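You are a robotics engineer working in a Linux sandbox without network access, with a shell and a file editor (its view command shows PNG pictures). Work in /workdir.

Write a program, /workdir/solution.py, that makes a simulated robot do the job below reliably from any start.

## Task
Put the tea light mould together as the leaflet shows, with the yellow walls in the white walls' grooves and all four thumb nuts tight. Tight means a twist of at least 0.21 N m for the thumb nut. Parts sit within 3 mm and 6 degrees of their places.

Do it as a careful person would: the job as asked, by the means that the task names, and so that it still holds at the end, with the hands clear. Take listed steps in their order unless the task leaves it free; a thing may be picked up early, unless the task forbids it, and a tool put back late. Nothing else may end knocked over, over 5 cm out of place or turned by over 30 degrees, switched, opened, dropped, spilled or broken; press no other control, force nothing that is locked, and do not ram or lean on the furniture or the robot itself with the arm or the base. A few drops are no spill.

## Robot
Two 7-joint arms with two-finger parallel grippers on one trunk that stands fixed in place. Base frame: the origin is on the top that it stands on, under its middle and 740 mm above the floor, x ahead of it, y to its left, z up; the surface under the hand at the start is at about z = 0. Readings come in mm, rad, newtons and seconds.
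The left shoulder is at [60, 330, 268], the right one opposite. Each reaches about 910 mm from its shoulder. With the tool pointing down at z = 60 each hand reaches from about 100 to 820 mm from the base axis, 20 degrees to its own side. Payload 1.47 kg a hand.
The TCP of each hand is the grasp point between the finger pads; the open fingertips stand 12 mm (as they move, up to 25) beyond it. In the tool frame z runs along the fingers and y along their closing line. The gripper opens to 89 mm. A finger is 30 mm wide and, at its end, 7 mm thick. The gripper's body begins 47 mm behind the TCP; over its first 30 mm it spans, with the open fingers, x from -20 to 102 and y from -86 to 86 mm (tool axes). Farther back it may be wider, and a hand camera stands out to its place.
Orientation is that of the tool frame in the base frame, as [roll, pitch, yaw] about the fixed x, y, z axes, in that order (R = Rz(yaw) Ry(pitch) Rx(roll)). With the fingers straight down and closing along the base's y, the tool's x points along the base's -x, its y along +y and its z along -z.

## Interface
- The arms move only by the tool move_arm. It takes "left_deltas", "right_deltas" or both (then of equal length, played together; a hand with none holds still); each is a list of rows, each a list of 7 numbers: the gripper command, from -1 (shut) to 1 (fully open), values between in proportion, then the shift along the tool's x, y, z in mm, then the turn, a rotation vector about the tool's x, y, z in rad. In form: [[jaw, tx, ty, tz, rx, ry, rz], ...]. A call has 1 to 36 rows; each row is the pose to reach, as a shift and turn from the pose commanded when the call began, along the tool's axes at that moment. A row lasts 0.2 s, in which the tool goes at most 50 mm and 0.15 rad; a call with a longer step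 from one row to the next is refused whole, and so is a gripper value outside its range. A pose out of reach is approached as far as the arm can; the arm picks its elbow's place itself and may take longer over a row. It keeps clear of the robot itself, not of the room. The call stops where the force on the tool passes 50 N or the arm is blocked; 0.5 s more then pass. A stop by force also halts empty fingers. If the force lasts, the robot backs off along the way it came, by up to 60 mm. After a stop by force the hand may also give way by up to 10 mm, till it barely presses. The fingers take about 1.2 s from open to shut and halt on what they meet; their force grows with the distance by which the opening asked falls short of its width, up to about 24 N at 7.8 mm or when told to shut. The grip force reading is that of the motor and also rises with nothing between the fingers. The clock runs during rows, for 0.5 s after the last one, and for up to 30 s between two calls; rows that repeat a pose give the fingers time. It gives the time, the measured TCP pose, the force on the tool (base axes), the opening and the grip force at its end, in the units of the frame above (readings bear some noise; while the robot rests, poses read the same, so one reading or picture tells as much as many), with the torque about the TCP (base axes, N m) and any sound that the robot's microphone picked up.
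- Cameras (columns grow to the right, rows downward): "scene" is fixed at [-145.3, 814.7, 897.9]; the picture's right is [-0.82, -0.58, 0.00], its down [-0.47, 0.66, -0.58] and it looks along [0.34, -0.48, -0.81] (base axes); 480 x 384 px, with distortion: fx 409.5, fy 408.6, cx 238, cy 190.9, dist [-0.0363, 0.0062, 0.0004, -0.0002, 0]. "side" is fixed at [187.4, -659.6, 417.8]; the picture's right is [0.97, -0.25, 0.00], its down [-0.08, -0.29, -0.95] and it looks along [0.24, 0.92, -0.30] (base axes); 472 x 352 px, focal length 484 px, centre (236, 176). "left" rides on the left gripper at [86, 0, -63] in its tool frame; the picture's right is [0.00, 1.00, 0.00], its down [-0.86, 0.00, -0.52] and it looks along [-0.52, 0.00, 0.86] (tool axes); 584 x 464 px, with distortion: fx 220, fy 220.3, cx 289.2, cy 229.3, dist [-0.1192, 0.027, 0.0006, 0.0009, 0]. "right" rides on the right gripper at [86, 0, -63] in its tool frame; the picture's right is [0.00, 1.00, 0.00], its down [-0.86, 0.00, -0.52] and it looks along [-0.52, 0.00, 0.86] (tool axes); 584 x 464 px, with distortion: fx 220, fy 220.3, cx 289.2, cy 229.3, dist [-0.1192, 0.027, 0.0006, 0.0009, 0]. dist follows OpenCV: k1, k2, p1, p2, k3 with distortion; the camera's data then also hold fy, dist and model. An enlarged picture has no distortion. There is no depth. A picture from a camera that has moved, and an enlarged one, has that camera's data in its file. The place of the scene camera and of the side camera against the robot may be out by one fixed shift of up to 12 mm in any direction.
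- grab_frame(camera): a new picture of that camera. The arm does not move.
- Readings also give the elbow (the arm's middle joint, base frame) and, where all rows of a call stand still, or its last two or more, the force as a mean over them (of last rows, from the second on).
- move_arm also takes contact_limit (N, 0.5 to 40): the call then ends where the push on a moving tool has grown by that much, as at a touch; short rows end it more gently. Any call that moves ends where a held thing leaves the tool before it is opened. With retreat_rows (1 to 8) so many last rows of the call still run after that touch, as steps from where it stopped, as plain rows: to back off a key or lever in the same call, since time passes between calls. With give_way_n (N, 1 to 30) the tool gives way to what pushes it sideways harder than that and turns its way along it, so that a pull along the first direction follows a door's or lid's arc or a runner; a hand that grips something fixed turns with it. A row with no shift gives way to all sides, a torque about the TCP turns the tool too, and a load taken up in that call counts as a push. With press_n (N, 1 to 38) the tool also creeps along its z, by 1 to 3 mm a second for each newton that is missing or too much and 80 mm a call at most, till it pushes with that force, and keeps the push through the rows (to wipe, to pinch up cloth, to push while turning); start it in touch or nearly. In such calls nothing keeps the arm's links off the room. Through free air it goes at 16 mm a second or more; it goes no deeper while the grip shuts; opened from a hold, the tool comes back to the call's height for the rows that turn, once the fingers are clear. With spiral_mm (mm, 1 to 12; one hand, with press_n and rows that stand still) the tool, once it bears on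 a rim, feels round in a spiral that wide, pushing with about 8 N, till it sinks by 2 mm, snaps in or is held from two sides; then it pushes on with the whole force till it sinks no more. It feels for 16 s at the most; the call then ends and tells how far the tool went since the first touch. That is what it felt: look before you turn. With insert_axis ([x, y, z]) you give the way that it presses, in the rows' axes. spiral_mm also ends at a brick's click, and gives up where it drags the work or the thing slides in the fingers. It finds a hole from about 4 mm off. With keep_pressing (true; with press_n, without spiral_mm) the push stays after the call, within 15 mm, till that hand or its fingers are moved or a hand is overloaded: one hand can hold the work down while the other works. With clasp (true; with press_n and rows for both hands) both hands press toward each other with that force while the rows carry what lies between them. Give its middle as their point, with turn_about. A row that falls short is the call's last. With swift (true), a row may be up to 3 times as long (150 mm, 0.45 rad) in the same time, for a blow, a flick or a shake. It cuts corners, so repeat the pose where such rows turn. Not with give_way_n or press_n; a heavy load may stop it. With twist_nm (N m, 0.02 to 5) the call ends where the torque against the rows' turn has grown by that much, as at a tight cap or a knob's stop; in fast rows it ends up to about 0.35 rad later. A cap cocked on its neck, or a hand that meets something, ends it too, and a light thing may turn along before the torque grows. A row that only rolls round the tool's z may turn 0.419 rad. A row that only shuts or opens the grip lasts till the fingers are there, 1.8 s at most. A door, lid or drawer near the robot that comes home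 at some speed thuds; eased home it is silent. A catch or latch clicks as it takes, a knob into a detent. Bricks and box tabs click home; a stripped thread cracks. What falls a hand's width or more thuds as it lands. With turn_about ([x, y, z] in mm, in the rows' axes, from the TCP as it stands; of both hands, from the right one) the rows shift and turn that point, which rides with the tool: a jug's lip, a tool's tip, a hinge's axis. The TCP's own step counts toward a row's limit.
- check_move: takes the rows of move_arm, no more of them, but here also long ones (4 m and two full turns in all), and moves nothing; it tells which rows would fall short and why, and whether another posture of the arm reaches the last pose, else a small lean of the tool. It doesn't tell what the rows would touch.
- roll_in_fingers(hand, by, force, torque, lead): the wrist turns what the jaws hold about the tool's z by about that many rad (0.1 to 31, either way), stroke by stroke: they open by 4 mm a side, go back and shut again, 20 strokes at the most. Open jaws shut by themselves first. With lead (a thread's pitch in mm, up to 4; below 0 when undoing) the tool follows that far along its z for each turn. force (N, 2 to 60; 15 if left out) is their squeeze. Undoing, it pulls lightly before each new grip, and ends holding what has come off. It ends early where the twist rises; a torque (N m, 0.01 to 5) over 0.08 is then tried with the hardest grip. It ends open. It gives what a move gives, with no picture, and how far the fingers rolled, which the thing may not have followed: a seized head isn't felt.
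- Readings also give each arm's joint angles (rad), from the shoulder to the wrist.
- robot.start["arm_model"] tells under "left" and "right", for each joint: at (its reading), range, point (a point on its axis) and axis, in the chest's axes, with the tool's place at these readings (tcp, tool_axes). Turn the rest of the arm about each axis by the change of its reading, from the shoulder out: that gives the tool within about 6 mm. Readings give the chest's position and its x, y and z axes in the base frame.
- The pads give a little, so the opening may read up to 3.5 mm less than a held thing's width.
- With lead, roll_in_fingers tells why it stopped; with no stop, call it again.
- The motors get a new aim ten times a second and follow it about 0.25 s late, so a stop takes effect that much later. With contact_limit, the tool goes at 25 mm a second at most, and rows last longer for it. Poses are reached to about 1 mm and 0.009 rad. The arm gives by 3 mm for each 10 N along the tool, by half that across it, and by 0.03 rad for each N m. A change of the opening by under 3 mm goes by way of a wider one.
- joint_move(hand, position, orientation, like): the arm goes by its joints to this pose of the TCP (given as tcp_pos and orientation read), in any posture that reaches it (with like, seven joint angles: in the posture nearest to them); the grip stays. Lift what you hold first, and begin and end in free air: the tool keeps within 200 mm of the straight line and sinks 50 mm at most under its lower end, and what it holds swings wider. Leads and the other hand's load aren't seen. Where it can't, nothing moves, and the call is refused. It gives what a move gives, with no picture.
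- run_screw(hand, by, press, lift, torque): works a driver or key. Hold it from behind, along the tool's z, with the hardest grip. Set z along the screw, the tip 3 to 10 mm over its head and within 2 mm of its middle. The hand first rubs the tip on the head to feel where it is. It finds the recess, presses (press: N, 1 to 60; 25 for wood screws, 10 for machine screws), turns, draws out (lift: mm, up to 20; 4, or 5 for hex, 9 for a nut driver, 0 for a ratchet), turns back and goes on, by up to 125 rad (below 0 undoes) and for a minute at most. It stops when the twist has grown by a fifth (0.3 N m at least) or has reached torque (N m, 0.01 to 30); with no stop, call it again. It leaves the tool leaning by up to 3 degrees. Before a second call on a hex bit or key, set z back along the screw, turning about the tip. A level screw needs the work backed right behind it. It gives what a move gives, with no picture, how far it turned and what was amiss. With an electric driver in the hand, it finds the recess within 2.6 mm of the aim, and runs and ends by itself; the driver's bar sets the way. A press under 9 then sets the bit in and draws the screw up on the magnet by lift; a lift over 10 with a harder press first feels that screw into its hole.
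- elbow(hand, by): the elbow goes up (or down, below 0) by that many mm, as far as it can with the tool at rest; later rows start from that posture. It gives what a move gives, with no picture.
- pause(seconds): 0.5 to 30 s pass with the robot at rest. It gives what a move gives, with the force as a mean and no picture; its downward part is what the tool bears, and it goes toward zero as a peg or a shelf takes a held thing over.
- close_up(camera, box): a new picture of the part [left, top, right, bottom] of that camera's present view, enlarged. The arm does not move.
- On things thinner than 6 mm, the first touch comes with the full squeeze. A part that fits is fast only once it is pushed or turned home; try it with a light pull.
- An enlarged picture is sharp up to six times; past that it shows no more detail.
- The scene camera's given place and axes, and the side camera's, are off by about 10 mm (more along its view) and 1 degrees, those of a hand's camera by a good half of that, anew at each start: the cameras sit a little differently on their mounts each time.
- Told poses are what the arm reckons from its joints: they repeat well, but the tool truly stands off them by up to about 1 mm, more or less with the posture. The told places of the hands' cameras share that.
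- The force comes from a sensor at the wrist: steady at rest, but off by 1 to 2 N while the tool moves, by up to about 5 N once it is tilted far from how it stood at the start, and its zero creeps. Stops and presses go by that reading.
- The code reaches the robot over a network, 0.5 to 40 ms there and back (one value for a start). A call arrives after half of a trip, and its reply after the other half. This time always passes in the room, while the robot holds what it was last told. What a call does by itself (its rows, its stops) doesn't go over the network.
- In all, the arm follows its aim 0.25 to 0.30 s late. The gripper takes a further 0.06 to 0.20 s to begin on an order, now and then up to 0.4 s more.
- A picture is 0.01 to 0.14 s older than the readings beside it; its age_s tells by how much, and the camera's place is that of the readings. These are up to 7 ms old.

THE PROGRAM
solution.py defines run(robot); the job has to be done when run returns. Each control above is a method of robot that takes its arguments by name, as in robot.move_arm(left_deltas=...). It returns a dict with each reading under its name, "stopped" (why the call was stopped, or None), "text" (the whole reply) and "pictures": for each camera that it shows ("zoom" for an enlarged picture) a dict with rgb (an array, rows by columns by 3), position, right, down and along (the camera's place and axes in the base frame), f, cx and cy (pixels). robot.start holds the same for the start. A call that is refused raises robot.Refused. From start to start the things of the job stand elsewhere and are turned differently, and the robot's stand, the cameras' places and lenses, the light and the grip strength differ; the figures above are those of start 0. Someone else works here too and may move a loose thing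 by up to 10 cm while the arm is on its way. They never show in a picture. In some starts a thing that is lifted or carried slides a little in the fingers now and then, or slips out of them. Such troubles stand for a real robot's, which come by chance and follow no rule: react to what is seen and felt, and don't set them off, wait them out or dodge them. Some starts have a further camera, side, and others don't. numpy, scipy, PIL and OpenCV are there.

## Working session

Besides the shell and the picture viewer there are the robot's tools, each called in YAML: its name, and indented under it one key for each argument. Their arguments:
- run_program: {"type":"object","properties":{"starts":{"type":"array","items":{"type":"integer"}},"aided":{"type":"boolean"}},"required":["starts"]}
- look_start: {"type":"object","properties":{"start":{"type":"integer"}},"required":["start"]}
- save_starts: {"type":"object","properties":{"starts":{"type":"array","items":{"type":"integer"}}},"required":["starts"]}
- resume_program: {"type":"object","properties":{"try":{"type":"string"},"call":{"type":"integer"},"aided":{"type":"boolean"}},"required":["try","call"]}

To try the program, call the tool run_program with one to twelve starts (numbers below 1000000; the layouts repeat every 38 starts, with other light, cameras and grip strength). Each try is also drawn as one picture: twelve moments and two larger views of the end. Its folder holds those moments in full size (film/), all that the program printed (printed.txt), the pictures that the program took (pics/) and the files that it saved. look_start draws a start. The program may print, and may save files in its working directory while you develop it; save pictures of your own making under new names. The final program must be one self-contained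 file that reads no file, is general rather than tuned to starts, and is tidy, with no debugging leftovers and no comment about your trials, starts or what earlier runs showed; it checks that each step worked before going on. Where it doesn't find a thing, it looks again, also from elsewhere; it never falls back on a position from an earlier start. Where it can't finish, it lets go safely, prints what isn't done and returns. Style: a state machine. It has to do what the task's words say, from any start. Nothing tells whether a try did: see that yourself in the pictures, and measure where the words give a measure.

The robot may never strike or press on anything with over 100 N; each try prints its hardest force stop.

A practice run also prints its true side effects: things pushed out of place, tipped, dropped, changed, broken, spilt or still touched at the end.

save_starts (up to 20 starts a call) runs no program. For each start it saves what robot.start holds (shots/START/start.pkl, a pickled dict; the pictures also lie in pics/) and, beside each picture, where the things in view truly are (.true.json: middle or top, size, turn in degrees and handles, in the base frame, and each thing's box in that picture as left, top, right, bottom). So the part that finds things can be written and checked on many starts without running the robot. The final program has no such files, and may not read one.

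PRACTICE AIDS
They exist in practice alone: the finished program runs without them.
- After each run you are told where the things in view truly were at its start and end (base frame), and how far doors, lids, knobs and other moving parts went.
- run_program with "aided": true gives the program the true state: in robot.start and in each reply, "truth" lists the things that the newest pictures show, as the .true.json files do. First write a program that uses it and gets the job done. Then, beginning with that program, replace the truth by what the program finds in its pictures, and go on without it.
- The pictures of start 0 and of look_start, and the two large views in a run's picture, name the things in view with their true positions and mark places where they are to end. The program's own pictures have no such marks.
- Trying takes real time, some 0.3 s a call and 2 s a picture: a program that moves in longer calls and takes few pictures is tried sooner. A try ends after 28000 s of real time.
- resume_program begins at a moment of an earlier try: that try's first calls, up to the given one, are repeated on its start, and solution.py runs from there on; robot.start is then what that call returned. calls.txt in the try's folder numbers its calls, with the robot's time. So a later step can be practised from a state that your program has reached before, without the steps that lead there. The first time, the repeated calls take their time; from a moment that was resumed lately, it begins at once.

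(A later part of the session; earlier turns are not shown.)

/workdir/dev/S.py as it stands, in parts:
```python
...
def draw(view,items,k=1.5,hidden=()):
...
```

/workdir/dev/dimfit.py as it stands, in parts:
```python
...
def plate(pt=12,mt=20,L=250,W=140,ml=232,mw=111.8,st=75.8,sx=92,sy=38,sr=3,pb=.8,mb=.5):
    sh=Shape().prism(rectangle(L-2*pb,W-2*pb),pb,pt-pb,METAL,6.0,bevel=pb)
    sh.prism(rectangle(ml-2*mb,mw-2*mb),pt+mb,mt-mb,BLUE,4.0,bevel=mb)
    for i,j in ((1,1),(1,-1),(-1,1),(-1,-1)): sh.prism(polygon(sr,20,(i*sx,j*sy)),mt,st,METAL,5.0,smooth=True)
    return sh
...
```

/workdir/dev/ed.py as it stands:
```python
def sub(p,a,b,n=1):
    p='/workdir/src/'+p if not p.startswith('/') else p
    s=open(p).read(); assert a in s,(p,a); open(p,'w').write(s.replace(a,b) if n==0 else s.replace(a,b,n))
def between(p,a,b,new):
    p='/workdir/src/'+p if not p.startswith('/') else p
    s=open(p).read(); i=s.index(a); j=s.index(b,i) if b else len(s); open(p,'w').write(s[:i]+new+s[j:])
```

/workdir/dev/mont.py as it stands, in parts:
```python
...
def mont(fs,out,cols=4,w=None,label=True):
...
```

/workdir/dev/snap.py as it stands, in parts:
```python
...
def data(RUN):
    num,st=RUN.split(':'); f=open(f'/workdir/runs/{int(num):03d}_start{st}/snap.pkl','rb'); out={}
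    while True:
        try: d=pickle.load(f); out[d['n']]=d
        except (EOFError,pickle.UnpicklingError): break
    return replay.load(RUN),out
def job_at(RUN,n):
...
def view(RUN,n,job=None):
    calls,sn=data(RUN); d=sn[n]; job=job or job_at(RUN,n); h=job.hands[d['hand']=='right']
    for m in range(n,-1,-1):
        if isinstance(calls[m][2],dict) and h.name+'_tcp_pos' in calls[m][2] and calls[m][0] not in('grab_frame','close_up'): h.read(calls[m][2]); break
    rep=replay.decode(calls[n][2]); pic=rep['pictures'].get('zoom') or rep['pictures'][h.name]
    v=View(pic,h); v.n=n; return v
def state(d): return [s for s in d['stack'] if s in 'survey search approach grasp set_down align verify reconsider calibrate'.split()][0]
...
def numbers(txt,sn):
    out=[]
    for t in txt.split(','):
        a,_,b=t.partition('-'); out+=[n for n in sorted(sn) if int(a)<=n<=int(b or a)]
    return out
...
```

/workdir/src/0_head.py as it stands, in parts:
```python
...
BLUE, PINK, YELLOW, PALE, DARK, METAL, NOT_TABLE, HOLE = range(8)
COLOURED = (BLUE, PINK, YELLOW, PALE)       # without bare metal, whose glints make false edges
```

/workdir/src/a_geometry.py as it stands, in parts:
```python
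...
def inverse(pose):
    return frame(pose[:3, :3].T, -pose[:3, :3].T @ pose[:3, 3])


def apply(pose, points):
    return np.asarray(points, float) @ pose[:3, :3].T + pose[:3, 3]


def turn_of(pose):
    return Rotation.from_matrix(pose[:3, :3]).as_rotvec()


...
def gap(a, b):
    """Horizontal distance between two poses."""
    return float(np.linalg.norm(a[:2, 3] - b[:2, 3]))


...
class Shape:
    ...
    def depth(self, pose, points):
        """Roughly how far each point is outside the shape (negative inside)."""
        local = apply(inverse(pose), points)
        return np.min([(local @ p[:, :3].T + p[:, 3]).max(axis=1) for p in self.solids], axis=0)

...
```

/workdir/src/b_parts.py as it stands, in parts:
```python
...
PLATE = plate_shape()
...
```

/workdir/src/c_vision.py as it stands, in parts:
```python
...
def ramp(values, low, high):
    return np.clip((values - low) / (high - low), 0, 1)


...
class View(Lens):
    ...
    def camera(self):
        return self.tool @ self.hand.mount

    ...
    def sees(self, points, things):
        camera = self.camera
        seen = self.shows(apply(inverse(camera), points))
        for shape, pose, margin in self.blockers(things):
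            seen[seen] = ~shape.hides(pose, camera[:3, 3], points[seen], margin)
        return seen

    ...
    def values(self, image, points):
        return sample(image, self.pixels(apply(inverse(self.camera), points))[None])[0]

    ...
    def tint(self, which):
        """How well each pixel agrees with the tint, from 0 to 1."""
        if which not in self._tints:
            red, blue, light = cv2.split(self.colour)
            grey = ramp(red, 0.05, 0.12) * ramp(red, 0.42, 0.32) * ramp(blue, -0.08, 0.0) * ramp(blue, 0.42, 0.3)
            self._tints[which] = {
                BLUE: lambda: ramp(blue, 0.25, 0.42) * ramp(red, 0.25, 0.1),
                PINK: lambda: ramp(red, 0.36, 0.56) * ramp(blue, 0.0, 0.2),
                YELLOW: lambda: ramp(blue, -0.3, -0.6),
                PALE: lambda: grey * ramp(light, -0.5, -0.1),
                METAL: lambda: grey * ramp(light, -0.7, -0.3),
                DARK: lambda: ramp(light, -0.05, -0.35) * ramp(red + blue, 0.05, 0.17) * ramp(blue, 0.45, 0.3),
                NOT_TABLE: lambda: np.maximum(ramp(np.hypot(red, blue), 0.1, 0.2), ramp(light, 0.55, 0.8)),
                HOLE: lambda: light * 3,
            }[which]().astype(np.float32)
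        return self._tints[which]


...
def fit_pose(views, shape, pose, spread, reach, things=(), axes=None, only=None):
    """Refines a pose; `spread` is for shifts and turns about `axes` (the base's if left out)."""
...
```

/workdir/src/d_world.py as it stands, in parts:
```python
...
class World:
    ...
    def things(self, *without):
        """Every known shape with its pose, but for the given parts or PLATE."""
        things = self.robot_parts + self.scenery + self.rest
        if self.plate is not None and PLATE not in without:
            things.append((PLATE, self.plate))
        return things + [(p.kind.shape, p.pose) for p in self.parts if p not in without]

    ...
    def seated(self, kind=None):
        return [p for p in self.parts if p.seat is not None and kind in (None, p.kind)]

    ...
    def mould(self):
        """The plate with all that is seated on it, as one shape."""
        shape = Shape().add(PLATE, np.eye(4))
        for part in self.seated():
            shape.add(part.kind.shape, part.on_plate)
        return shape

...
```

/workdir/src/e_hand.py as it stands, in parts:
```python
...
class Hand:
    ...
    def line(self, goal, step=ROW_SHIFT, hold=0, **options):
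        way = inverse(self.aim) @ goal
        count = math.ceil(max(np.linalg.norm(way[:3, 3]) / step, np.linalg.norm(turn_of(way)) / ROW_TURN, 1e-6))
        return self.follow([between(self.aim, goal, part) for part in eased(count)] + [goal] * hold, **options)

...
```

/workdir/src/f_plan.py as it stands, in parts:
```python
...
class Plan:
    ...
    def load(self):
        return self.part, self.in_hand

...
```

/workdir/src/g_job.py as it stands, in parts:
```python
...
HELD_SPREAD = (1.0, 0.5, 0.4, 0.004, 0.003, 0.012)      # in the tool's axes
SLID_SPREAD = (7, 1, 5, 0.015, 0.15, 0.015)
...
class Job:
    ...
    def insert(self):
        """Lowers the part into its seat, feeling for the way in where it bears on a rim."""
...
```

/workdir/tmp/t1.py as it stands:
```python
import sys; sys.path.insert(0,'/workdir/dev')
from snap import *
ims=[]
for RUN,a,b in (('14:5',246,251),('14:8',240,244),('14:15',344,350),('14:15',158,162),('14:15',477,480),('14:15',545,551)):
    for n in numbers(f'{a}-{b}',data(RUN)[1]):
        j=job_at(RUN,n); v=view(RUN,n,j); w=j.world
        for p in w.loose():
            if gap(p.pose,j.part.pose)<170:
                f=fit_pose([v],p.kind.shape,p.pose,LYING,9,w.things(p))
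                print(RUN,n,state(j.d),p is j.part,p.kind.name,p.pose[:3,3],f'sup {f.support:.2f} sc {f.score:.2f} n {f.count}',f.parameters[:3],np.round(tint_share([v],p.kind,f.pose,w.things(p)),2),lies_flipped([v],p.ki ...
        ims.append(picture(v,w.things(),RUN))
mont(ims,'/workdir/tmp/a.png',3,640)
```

View /workdir/tmp/a.png

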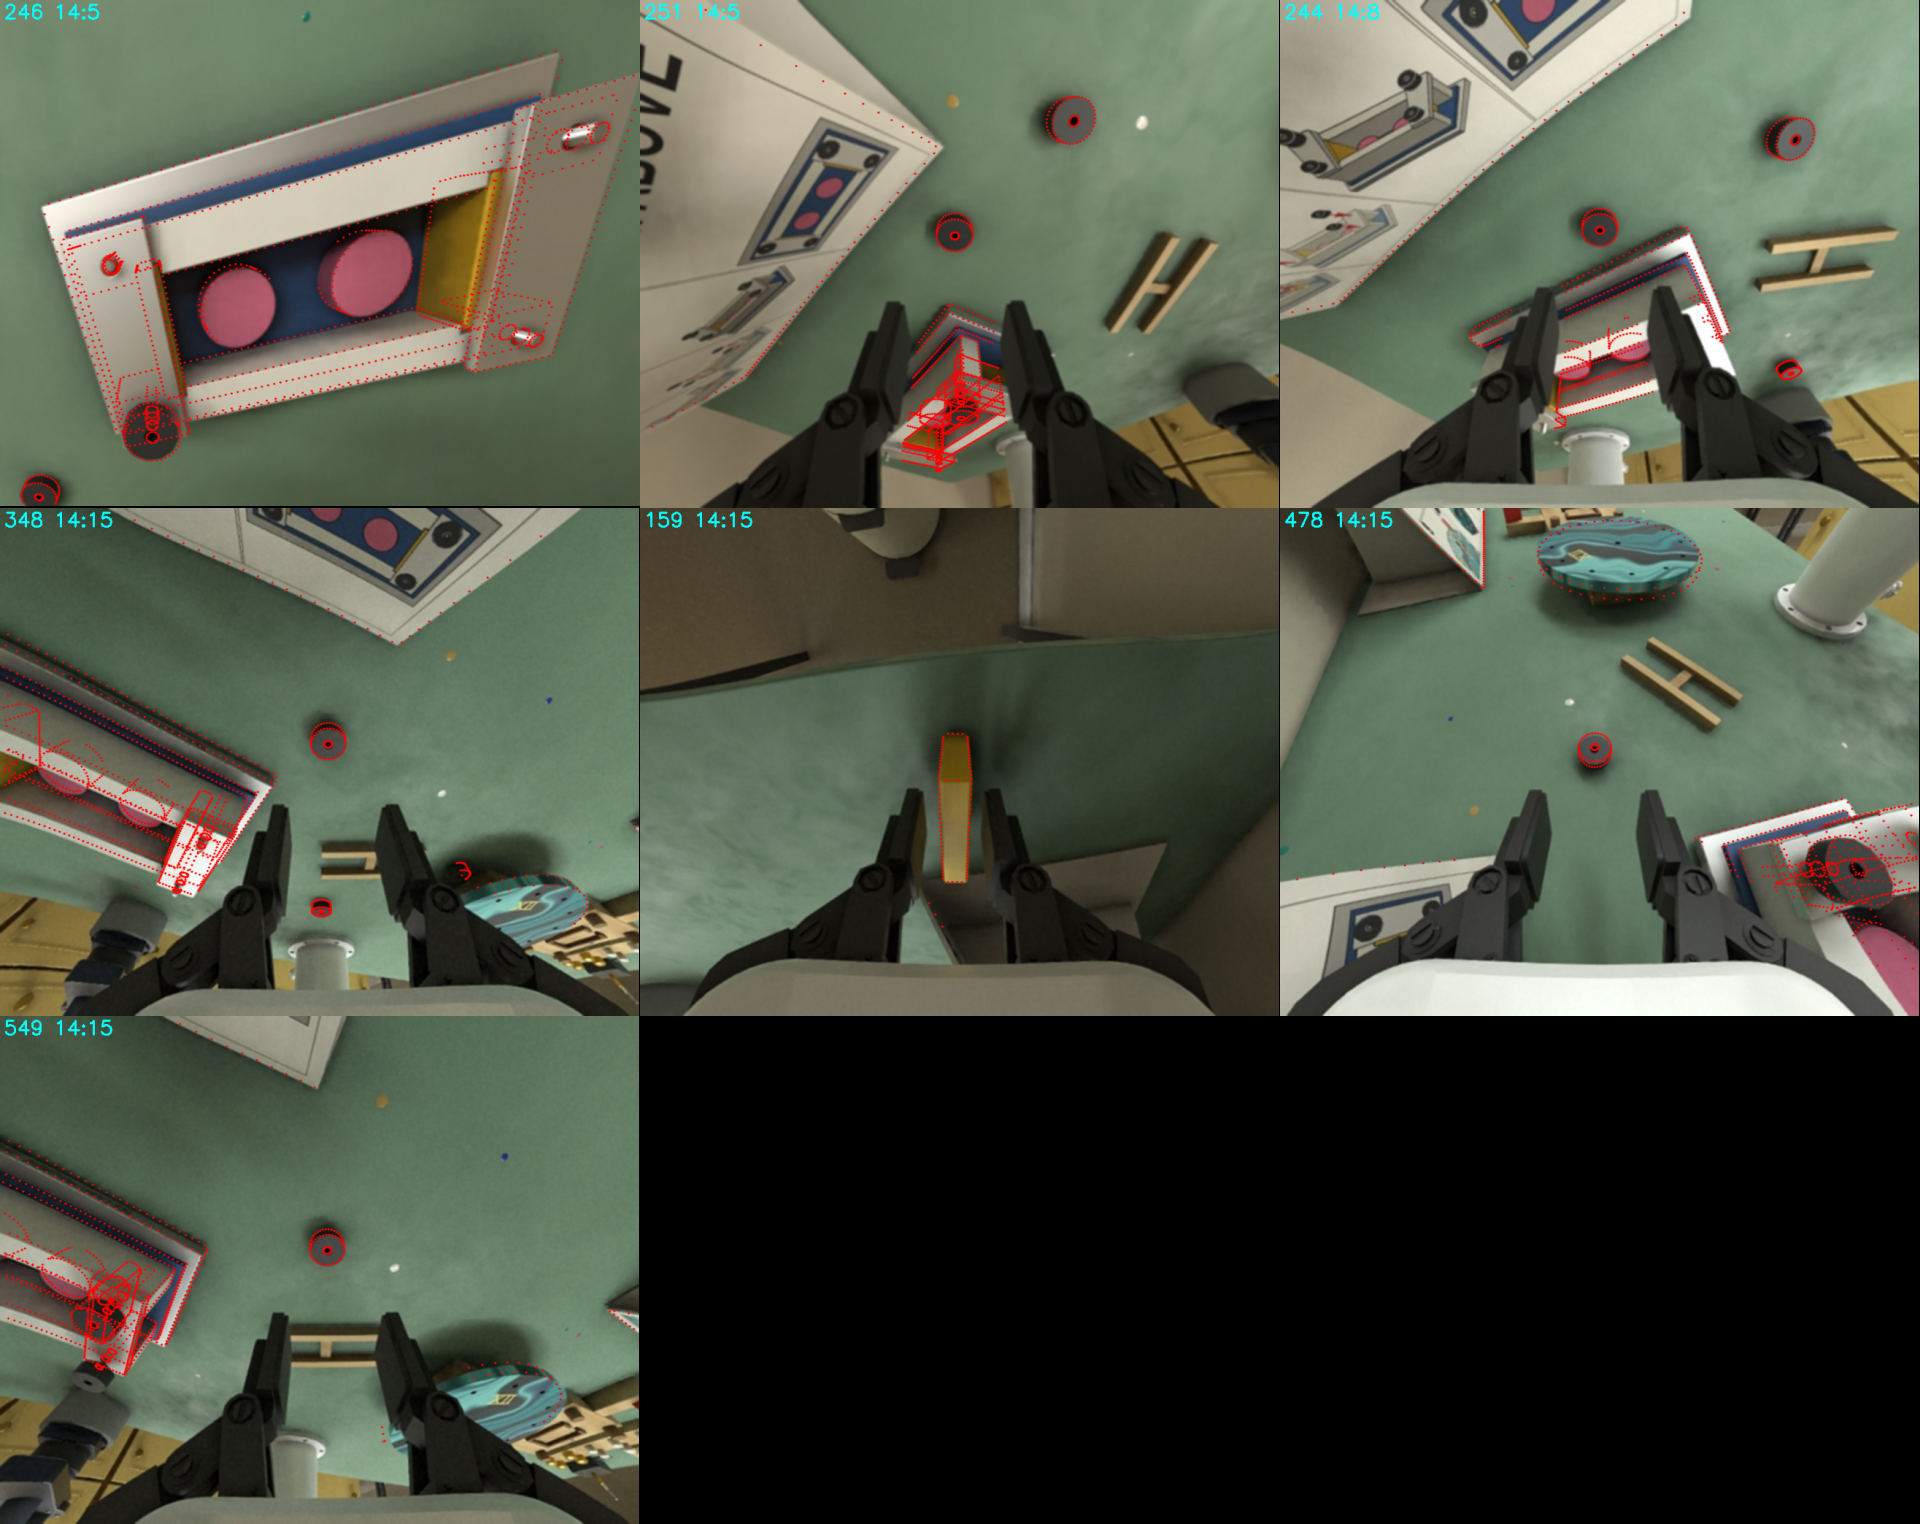

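```bash
cd /workdir; cat > dev/cols.py <<'EOF'
import sys; sys.path.insert(0,'/workdir/dev')
from snap import *
import json,glob
out={}
def truth(st):
    t=json.load(open(glob.glob(f'/workdir/shots/{int(st)%38}/*.true.json')[0])) if 0 else None
rng=np.random.default_rng(0)
for RUN in sys.argv[1:]:
    calls,sn=data(RUN); first=None
    for n in sorted(sn):
        d=sn[n]
        if not d['cal'] or not d['parts']: continue
        j=job_at(RUN,n); w=j.world; v=view(RUN,n,j)
        if first is None: first=[(p.kind,p.pose) for p in w.parts]
        for p in w.parts:
            held=d['holding'] and p is j.part
            if p.seat is None and not held and not any(k is p.kind and gap(q,p.pose)<4 for k,q in first): continue
            if held: p.pose=v.tool@d['in_hand']
            k=p.kind; mid=k.edges[:,:3].mean(0); inner=k.edges[::max(1,len(k.edges)//40),:3]-mid
            pts=apply(p.pose,mid+np.vstack([.75*inner,.6*inner])); seen=v.sees(pts,w.things(p))
            dist=np.linalg.norm(v.camera[:3,3]-p.pose[:3,3])
            if seen.mean()>.6 and dist<420:
                c=v.values(v.colour,pts[seen]); out.setdefault(k.name,[]).append(c[rng.permutation(len(c))[:16]])
        g=np.c_[rng.uniform(120,470,150),rng.uniform(-300,420,150),np.zeros(150)]
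        room=np.min([s.depth(q,g) for s,q in w.things()],axis=0); seen=v.sees(g,w.things())&(room>12)
        if seen.any(): out.setdefault('table',[]).append(v.values(v.colour,g[seen]))
pickle.dump({k:np.vstack(v) for k,v in out.items()},open('/workdir/tmp/cols.pkl','wb'))
EOF
time python3 dev/cols.py 14:1 14:5 14:31 14:22 14:15 14:8
cat > tmp/t2.py <<'EOF'
import pickle,numpy as np,cv2
D=pickle.load(open('/workdir/tmp/cols.pkl','rb')); col={'table':(0,160,0),'thumb nut':(0,0,0),'mould core':(200,0,255),'long wall':(255,100,0),'short wall':(0,200,230),'clamp bar':(150,150,150)}
ims=[]
for a,b,ra,rb in ((0,1,(-.4,1.1),(-1.3,.6)),(0,2,(-.4,1.1),(-2,1.5)),(1,2,(-1.3,.6),(-2,1.5))):
    im=np.full((640,640,3),255,np.uint8)
    X=lambda v:((v-ra[0])/(ra[1]-ra[0])*640).astype(int); Y=lambda v:((rb[1]-v)/(rb[1]-rb[0])*640).astype(int)
    for t in np.arange(-2,2,.2):
        cv2.line(im,(int(X(np.array(t))),0),(int(X(np.array(t))),640),(225,)*3); cv2.line(im,(0,int(Y(np.array(t)))),(640,int(Y(np.array(t)))),(225,)*3)
        cv2.putText(im,f'{t:.1f}',(int(X(np.array(t))),635),0,.35,0); cv2.putText(im,f'{t:.1f}',(0,int(Y(np.array(t)))),0,.35,0)
    for k,c in col.items():
        d=D[k][np.random.permutation(len(D[k]))[:6000]]; x,y=X(d[:,a]),Y(d[:,b]); ok=(x>=0)&(x<640)&(y>=0)&(y<640); im[y[ok],x[ok]]=c
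    ims.append(im)
cv2.imwrite('/workdir/tmp/a.png',np.hstack(ims))
for k,d in D.items(): print(k,len(d),*[np.percentile(d[:,i],(1,5,25,50,75,95,99)).round(2) for i in range(3)],sep='\n  ')
EOF
python3 tmp/t2.py
```

```text
thumb nut
  8496
  [0.04 0.09 0.16 0.17 0.18 0.21 0.24]
  [-0.02  0.04  0.12  0.15  0.17  0.18  0.19]
  [-1.67 -1.32 -0.82 -0.6  -0.39 -0.01  0.13]
table
  22041
  [-0.04 -0.03 -0.02 -0.    0.01  0.03  0.06]
  [-0.08 -0.03 -0.    0.01  0.02  0.04  0.06]
  [-0.53 -0.12  0.09  0.19  0.27  0.37  0.45]
clamp bar
  3920
  [0.09 0.13 0.17 0.19 0.22 0.24 0.26]
  [0.02 0.05 0.08 0.13 0.17 0.22 0.23]
  [-0.23  0.07  0.31  0.5   0.85  1.08  1.15]
mould core
  5728
  [0.65 0.67 0.72 0.77 0.79 0.81 0.82]
  [0.3  0.32 0.35 0.36 0.38 0.4  0.4 ]
  [-0.33 -0.16  0.15  0.27  0.37  0.49  0.59]
long wall
  5888
  [0.15 0.17 0.18 0.19 0.21 0.32 0.36]
  [-0.02  0.03  0.09  0.13  0.14  0.15  0.19]
  [-0.69 -0.31  0.15  0.55  0.76  0.89  0.94]
short wall
  3168
  [0.29 0.35 0.37 0.39 0.41 0.48 0.52]
  [-1.31 -1.24 -1.13 -0.99 -0.81 -0.42 -0.09]
  [-1.32 -1.05 -0.57 -0.26  0.02  0.32  0.44]
real	0m33.318s
user	0m31.815s
sys	0m1.615s
```

View /workdir/tmp/a.png

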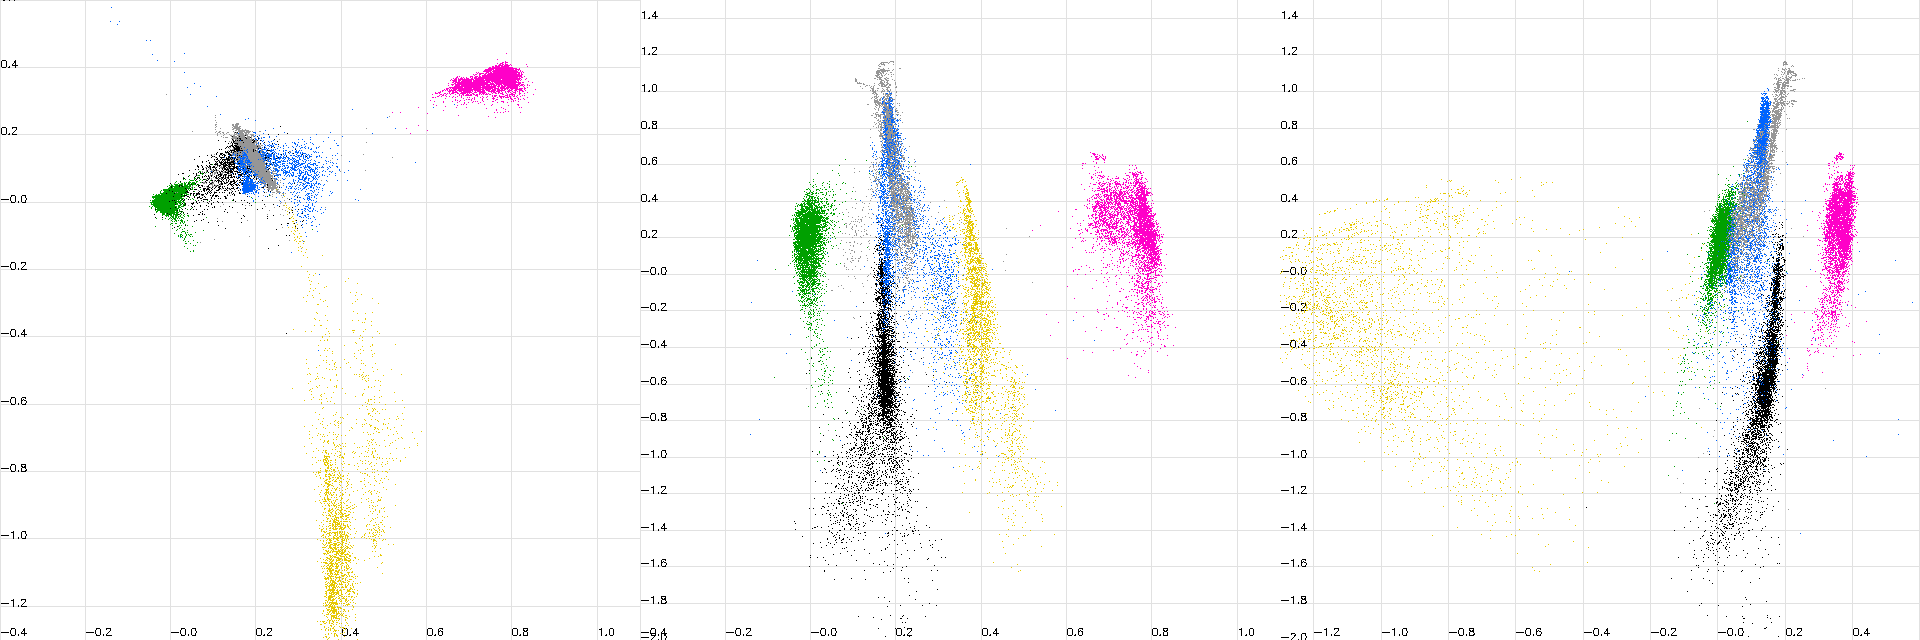

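```bash
cd /workdir; python3 - <<'EOF'
import sys; sys.path.insert(0,'dev')
from ed import *
sub('c_vision.py','''                YELLOW: lambda: ramp(blue, -0.3, -0.6),''','''                YELLOW: lambda: 0.6 * ramp(blue, -0.05, -0.25) * ramp(red, 0.12, 0.24) + 0.4 * ramp(blue, -0.3, -0.6),''')
sub('c_vision.py','''                DARK: lambda: ramp(light, -0.05, -0.35) * ramp(red + blue, 0.05, 0.17) * ramp(blue, 0.45, 0.3),''',
'''                DARK: lambda: (np.maximum(grey, ramp(light, -0.8, -1.1) * ramp(np.abs(blue), 0.35, 0.22))
                               * (0.65 * ramp(light, 0.45, 0.15) + 0.35 * ramp(light, 0.0, -0.35))),''')
EOF
python3 tmp/t1.py; cat > tmp/t3.py <<'EOF'
import sys; sys.path.insert(0,'/workdir/dev')
from snap import *
ims=[]
for RUN,a,b in (('14:15',275,282),('14:15',584,587),('14:22',365,368),('14:8',165,171),('14:15',193,199)):
    for n in numbers(f'{a}-{b}',data(RUN)[1]):
        j=job_at(RUN,n); v=view(RUN,n,j); w=j.world; p=j.part
        things=w.things(p,PLATE)
        fit = fit_pose([v], p.kind.shape, p.pose, HELD_SPREAD, 3, things, v.tool)
        print(RUN,n,state(j.d),j.hand.name,p.kind.name,f'held sup {fit.support:.2f} sc {fit.score:.2f} n {fit.count}',fit.parameters[:3],1000*fit.parameters[3:])
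        slid = fit_pose([v], p.kind.shape, p.pose, SLID_SPREAD, 14, things, v.tool); print(f'   slid sup {slid.support:.2f} sc {slid.score:.2f}',slid.parameters[:3],1000*slid.parameters[3:])
        p.pose=slid.pose if slid.score>1.12*fit.score else fit.pose
        things = w.things(PLATE, *w.seated())
        f=fit_pose([v], w.mould(), w.plate, (2.4,2.4,.7,.003,.003,.017), 6, things, only=COLOURED); print(f'   mould sup {f.support:.2f} sc {f.score:.2f} n {f.count}',f.parameters[:3],1000*f.parameters[3:])
        f=fit_pose([v], PLATE, f.pose,(1, 1, 0.7, 0.002, 0.002, 0.004), 2.5, w.things(PLATE)); print(f'   plate sup {f.support:.2f} sc {f.score:.2f} n {f.count}',f.parameters[:3],1000*f.parameters[3:])
        ims.append(draw(v,[(w.mould(),w.plate,(0,0,255)),(p.kind.shape,p.pose,(0,255,255))],1.5)); cv2.putText(ims[-1],f'{RUN} {n}',(5,25),0,.9,(255,255,0),2)
mont(ims,'/workdir/tmp/a.png',3,640)
EOF
python3 tmp/t3.py
```

```text
14:5 246 verify False thumb nut [484.   108.69   7.5 ] sup 0.93 sc 0.67 n 46 [ 0.22 -0.69 -0.03] [0.98 0.92] False
14:5 251 approach False thumb nut [489.14  -0.78   7.5 ] sup 0.88 sc 0.58 n 60 [0.15 0.09 0.09] [0.71 1.  ] False
14:5 251 approach True thumb nut [484.   108.69   7.5 ] sup 0.92 sc 0.70 n 60 [ 0.11 -0.03 -0.01] [0.99 1.  ] False
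14:8 244 approach False thumb nut [431.34 -51.6    7.5 ] sup 0.88 sc 0.46 n 60 [-0.62 -0.88  0.05] [0.49 1.  ] False
14:8 244 approach True thumb nut [439.46  99.73   7.5 ] sup 0.97 sc 0.69 n 60 [-0.26  0.48 -0.  ] [0.94 1.  ] False
14:15 348 approach True thumb nut [ 446.33 -109.62    7.5 ] sup 1.00 sc 0.71 n 60 [-0.61 -0.49  0.11] [0.76 1.  ] False
14:15 159 grasp True short wall [528.85 390.99  20.  ] sup 0.99 sc 0.70 n 88 [ 0.17 -0.07  0.12] [0.76 1.  ] False
14:15 478 verify True thumb nut [ 440.  -180.     7.5] sup 0.98 sc 0.62 n 60 [1.11 2.52 0.06] [0.67 1.  ] False
14:15 549 approach True thumb nut [ 440.7  -175.57    7.5 ] sup 1.00 sc 0.69 n 60 [-0.27 -0.69  0.12] [0.76 1.  ] False
14:15 277 align right clamp bar held sup 0.82 sc 0.59 n 98 [-0.78  0.68 -0.27] [ 0.33 -0.76  0.09]
   slid sup 0.95 sc 0.67 [ 2.5  -0.15 -3.02] [ 4.74 17.59 -7.64]
   mould sup 0.94 sc 0.75 n 201 [ 0.24 -0.52  0.21] [0.28 2.46 3.38]
   plate sup 0.92 sc 0.49 n 145 [0.17 0.05 0.36] [ 0.48  0.12 -3.09]
14:15 281 align right clamp bar held sup 0.86 sc 0.57 n 97 [-0.46  0.13  0.19] [ 0.43 -0.68  2.53]
   slid sup 0.76 sc 0.56 [ 2.11 -1.07 -3.08] [-4.41 34.39 -8.96]
   mould sup 0.91 sc 0.77 n 197 [-0.25 -0.05 -0.2 ] [ 3.77 -0.53  0.18]
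   plate sup 0.95 sc 0.51 n 144 [ 0.18 -0.03  0.11] [ 0.16 -0.8  -0.78]
14:15 586 align right thumb nut held sup 1.00 sc 0.75 n 38 [ 0.09  0.44 -0.44] [ 0.04 -0.96  0.01]
   slid sup 1.00 sc 0.81 [ 1.8   0.37 -1.92] [ 0.55 -6.72  0.  ]
   mould sup 0.71 sc 0.59 n 218 [-0.43  0.41  2.37] [-2.81  0.78 10.89]
   plate sup 0.65 sc 0.50 n 40 [-0.33  0.4  -0.12] [ 0.39  0.11 -8.38]
14:22 367 align right thumb nut held sup 1.00 sc 0.90 n 40 [ 0.15  0.06 -0.34] [ 0.17 -0.71  0.03]
   slid sup 1.00 sc 0.92 [ 0.69  0.1  -0.87] [ 1.35 -6.04  0.01]
   mould sup 0.74 sc 0.61 n 222 [1.46 0.15 0.2 ] [-3.16  0.3  -2.67]
   plate sup 0.57 sc 0.48 n 60 [ 0.42  0.55 -0.21] [ 0.31  0.07 -5.08]
14:8 165 align left short wall held sup 1.00 sc 0.91 n 44 [ 0.01 -0.02 -0.08] [-1.01 -0.15  1.15]
   slid sup 1.00 sc 0.91 [ 0.45 -0.04 -1.12] [-3.14 -9.14  1.41]
   mould sup 0.94 sc 0.77 n 327 [-0.27  0.4  -0.08] [ 2.65  6.24 -3.64]
   plate sup 0.98 sc 0.60 n 197 [ 0.28 -0.02  0.54] [ 0.77 -1.78  2.79]
14:8 169 align left short wall held sup 1.00 sc 0.89 n 48 [-0.02 -0.03 -0.25] [ 0.13 -0.92 -0.05]
   slid sup 1.00 sc 0.90 [ 0.1  -0.05 -0.45] [ 0.38 -5.73  0.44]
   mould sup 0.95 sc 0.77 n 302 [ 0.09  0.05 -0.54] [-0.21 -0.44 -1.63]
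   plate sup 0.95 sc 0.56 n 175 [-0.34 -0.01  0.23] [1.85 0.28 1.4 ]
14:15 193 align left short wall held sup 1.00 sc 0.92 n 46 [ 1.09 -0.11  0.08] [-0.33 -0.67 -2.4 ]
   slid sup 1.00 sc 0.94 [ 1.25 -0.12 -0.69] [-0.21 24.48 -1.66]
   mould sup 0.95 sc 0.81 n 323 [0.88 0.47 0.24] [-0.96 -3.69 -3.46]
   plate sup 0.96 sc 0.60 n 196 [-0.03 -0.22  0.31] [ 0.48 -1.33  1.13]
14:15 197 align left short wall held sup 1.00 sc 0.92 n 50 [ 0.11 -0.04 -0.33] [-0.7  -1.32  0.65]
   slid sup 1.00 sc 0.94 [ 0.4  -0.02 -1.33] [-2.18 20.78  0.54]
   mould sup 0.96 sc 0.83 n 306 [ 0.01 -0.14 -0.11] [-0.46 -4.11 -0.42]
   plate sup 0.97 sc 0.60 n 182 [ 0.04 -0.22 -0.  ] [ 1.36 -0.18  1.03]
```

View /workdir/tmp/a.png

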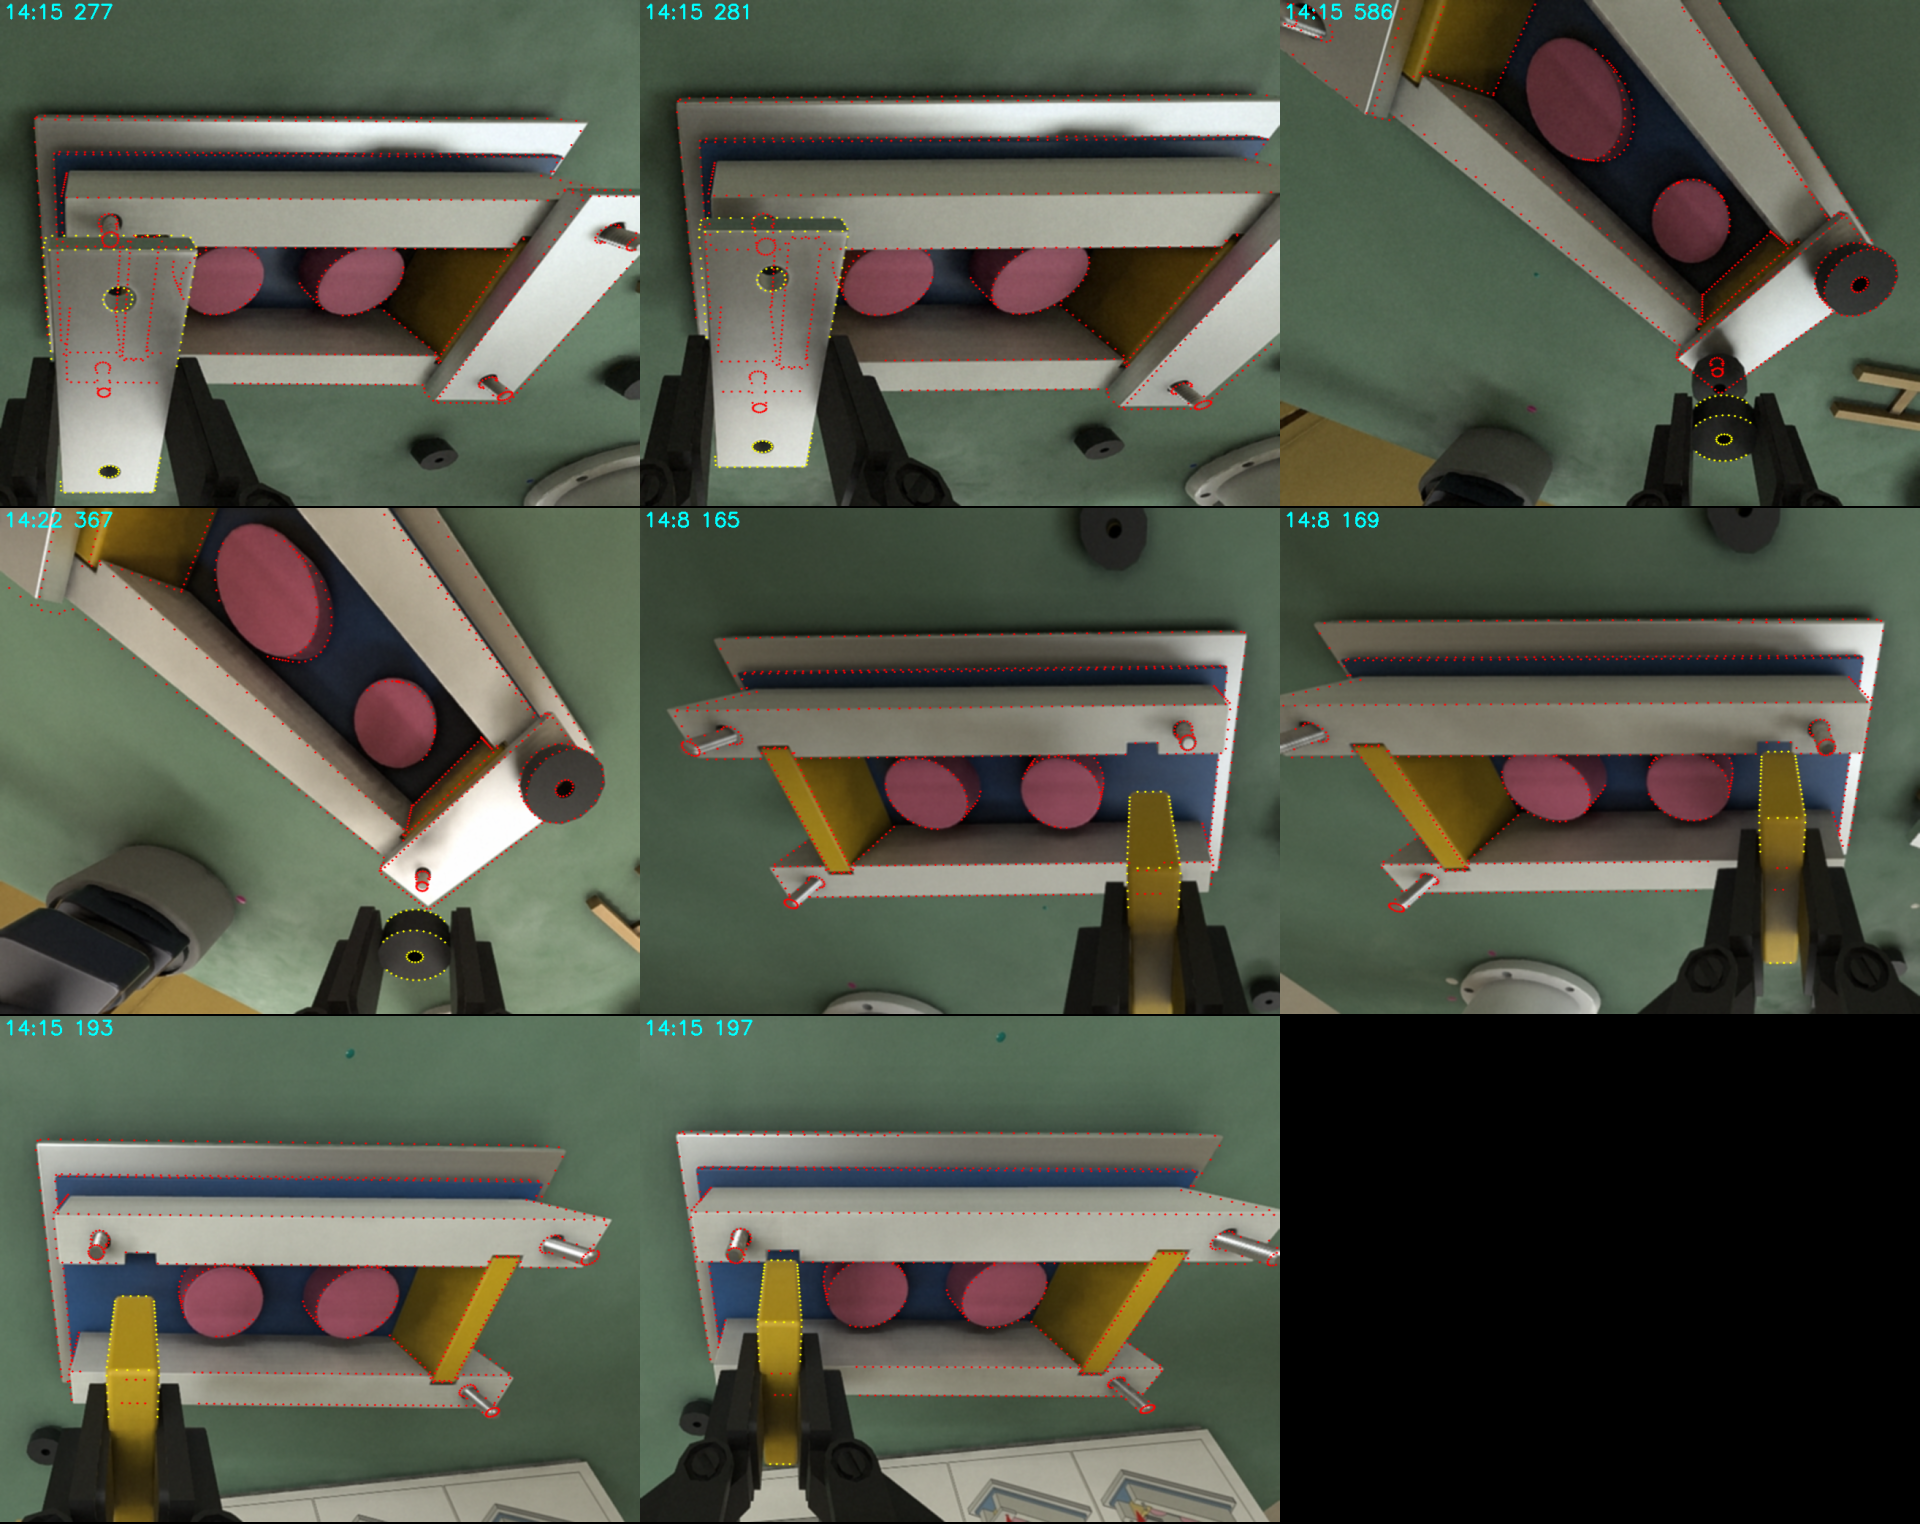

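```bash
cd /workdir; cat > tmp/t4.py <<'EOF'
import sys; sys.path.insert(0,'/workdir/dev')
from snap import *
for RUN in ('14:15','14:22','14:8'):
    calls,sn=data(RUN); ns=[n for n in sorted(sn) if state(sn[n])=='calibrate']
    for hand in ('left','right'):
        m=[n for n in ns if sn[n]['hand']==hand]
        if not m: continue
        later=[n for n in sorted(sn) if n>m[-1] and sn[n]['hand']==hand][0]
        j=job_at(RUN,later); h=j.hand; d=inverse(h.told_mount)@h.mount
        print(RUN,hand,m,'mount',d[:3,3],1000*turn_of(d),'plate before',sn[m[0]]['plate'][:3,3],1000*sn[m[0]]['plate'][2,:2],'after',sn[later]['plate'][:3,3],1000*sn[later]['plate'][2,:2])
    for n in sorted(sn):
        d=sn[n]
        if state(d) in('align',) and n<600:
            j=job_at(RUN,n); v=view(RUN,n,j); w=j.world
            if d['hand']=='left' and n%5: continue
            things = w.things(PLATE, *w.seated())
            f=fit_pose([v], w.mould(), w.plate, (3,3,3,.01,.01,.02), 6, things, only=COLOURED)
            g=fit_pose([v], PLATE, f.pose,(2, 2, 2, 0.01, 0.01, 0.01), 2.5, things+[(p.kind.shape,f.pose@p.on_plate) for p in w.seated()])
            print('  ',n,d['hand'],j.part.kind.name,'prior',w.plate[:3,3],1000*w.plate[2,:2],f'mould {f.support:.2f}',f.pose[:3,3],1000*f.pose[2,:2],f'plate {g.support:.2f} n{g.count}',g.pose[:3,3],1000*g.pose[2,:2])
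EOF
python3 tmp/t4.py
```

```text
14:15 left [24, 28, 32, 36] mount [1.11 2.95 0.73] [ 3.36  3.52 -4.25] plate before [324.62  42.39   0.  ] [0. 0.] after [323.07  39.52  -0.03] [1.26 0.95]
14:15 right [252, 256, 260, 264] mount [-8.53 -3.01 -1.47] [-3.74 -3.37 -2.77] plate before [322.74  39.21   0.64] [-3.48 14.66] after [322.62  40.36   0.65] [-1.34 15.04]
   50 left mould core prior [323.07  39.52  -0.03] [1.26 0.95] mould 0.99 [322.56  38.03  -0.02] [ 7.65 -9.13] plate 0.95 n275 [322.57  38.    -0.03] [ 8.49 -9.17]
   100 left long wall prior [322.69  39.21  -0.14] [1.3  1.88] mould 1.00 [323.22  39.3    0.77] [-5.56 -4.31] plate 0.99 n199 [323.04  39.2    0.17] [2.91 2.87]
   240 left clamp bar prior [322.07  39.13   0.6 ] [-3.64  3.52] mould 0.83 [321.34  39.54  -0.44] [-0.8  26.95] plate 0.95 n137 [321.87  38.99   0.84] [-1.93 12.68]
   277 right clamp bar prior [322.62  40.36   0.65] [-1.34 15.04] mould 0.92 [322.68  39.92   0.71] [11.11 19.54] plate 0.91 n150 [323.15  39.89   1.93] [ 7.76 15.54]
   281 right clamp bar prior [323.02  39.89   1.21] [-0.77 17.65] mould 0.90 [322.75  39.87   1.04] [ 8.97 17.69] plate 0.95 n146 [323.12  39.73   1.42] [5.32 9.03]
   400 left thumb nut prior [323.04  39.05   0.94] [ 0.06 13.66] mould 0.99 [323.2   38.99   0.62] [-0.54 16.27] plate 0.99 n179 [323.24  39.21  -0.03] [1.38 4.5 ]
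   586 right thumb nut prior [323.    40.86   0.29] [-2.21 -0.83] mould 0.75 [322.56  40.79   2.43] [-21.22  -3.28] plate 0.61 n31 [322.27  41.     2.23] [-12.15  -6.19]
   599 right thumb nut prior [322.29  42.39   0.68] [-3.89 -0.73] mould 0.92 [323.06  41.18   0.68] [3.63 3.13] plate 0.78 n108 [322.62  41.16   0.31] [5.14 3.59]
14:22 left [24, 28, 32, 36] mount [ 3.03 -3.96  0.13] [-4.63 -3.5   9.28] plate before [244.43   7.52   0.  ] [0. 0.] after [246.61   6.4   -0.05] [ 1.79 -0.33]
14:22 right [60, 64, 68, 72] mount [ 7.7  -1.05  2.84] [ 0.18 -4.46 -6.29] plate before [246.61   6.4   -0.05] [ 1.79 -0.33] after [246.83   5.92  -0.05] [1.86 0.01]
   147 right mould core prior [246.83   5.92  -0.05] [1.86 0.01] mould 1.00 [247.23   6.19   0.77] [-2.87 -3.92] plate 0.97 n316 [247.     6.21  -0.03] [1.08 1.63]
   151 right mould core prior [247.01   6.23  -0.06] [2.25 0.83] mould 1.00 [247.01   6.09   0.25] [ 0.65 -0.3 ] plate 0.98 n302 [246.86   6.08  -0.01] [1.35 1.81]
   220 left long wall prior [246.26   6.24   0.06] [0.58 2.55] mould 0.78 [247.26   9.89   4.12] [-2.53  4.86] plate 0.58 n196 [247.51  10.09   5.04] [-2.53  3.45]
   270 left short wall prior [245.56   6.25   0.34] [ 1.52 13.29] mould 0.91 [245.4    6.32   0.18] [-0.65 15.56] plate 0.94 n187 [244.72   6.04   0.15] [ 1.41 23.07]
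   291 right clamp bar prior [245.54   6.24   0.24] [-1.8  17.03] mould 0.88 [246.51   6.05   0.3 ] [-3.28 21.26] plate 0.93 n153 [246.47   6.07   0.47] [ 2.74 20.05]
   295 right clamp bar prior [246.48   6.08   0.73] [-2.06 19.7 ] mould 0.86 [246.4    6.75  -0.15] [-1.1  21.16] plate 0.94 n140 [246.21   5.65  -0.51] [-1.88 27.26]
   314 right clamp bar prior [246.9    6.18  -0.05] [-2.18 20.76] mould 0.90 [245.42   5.6   -0.65] [ 1.03 24.24] plate 0.93 n152 [245.66   5.84   0.53] [-0.58 17.74]
   318 right clamp bar prior [245.44   5.99   0.14] [-1.5  22.14] mould 0.87 [245.17   5.28  -0.61] [ 4.05 23.44] plate 0.79 n135 [245.24   5.83   0.46] [-7.1  23.63]
   340 left thumb nut prior [245.34   5.72  -0.02] [-2.42 22.59] mould 0.96 [245.6    5.87   0.64] [-3.75 11.41] plate 0.72 n202 [246.26   6.37   3.89] [-4.69  4.79]
   367 right thumb nut prior [245.     6.31   0.76] [ 0.05 16.88] mould 0.79 [246.52   6.17   0.72] [-19.03  11.43] plate 1.00 n33 [247.32   6.02  -0.46] [-12.4   14.36]
   380 right thumb nut prior [246.95   6.59   0.25] [-1.4 18. ] mould 0.92 [245.24   6.12  -0.05] [-4.83  8.66] plate 0.80 n191 [245.16   5.89  -0.71] [-5.27  5.16]
   384 right thumb nut prior [244.96   6.08  -0.23] [-3.8  15.63] mould 0.92 [244.94   5.87  -0.29] [-4.87 10.21] plate 0.77 n176 [245.03   3.61  -1.09] [1.21 5.55]
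14:8 left [24, 28, 32, 36] mount [-3.32  1.71  5.83] [ 7.83  1.65 10.5 ] plate before [329.66 162.67   0.  ] [0. 0.] after [331.2  164.44   0.  ] [-0.72 -0.57]
14:8 right [424, 428, 432, 436] mount [8.   0.29 5.3 ] [1.76 1.32 1.4 ] plate before [330.83 164.26  -0.33] [-2.56  5.84] after [330.57 165.25  -0.33] [-2.31  7.48]
   50 left mould core prior [331.2  164.44   0.  ] [-0.72 -0.57] mould 0.99 [330.95 164.72   0.39] [ 0.65 -3.85] plate 0.98 n341 [330.85 164.75   0.32] [ 1.22 -0.46]
   100 left long wall prior [331.13 164.45   0.15] [-3.93 -0.45] mould 1.00 [331.37 164.36   0.66] [-3.7  -9.07] plate 0.97 n198 [331.24 164.58   0.23] [-4.95  0.2 ]
   165 left short wall prior [330.56 164.67   0.12] [-1.94  5.76] mould 0.94 [330.11 165.09  -0.1 ] [ 2.53 15.08] plate 0.95 n197 [330.67 165.21   0.81] [-5.85 -1.22]
   230 left clamp bar prior [330.22 164.39   0.33] [-4.22  8.58] mould 0.96 [331.64 163.96   0.2 ] [-3.3  -0.18] plate 0.97 n135 [331.98 164.37  -0.22] [  5.61 -11.99]
```

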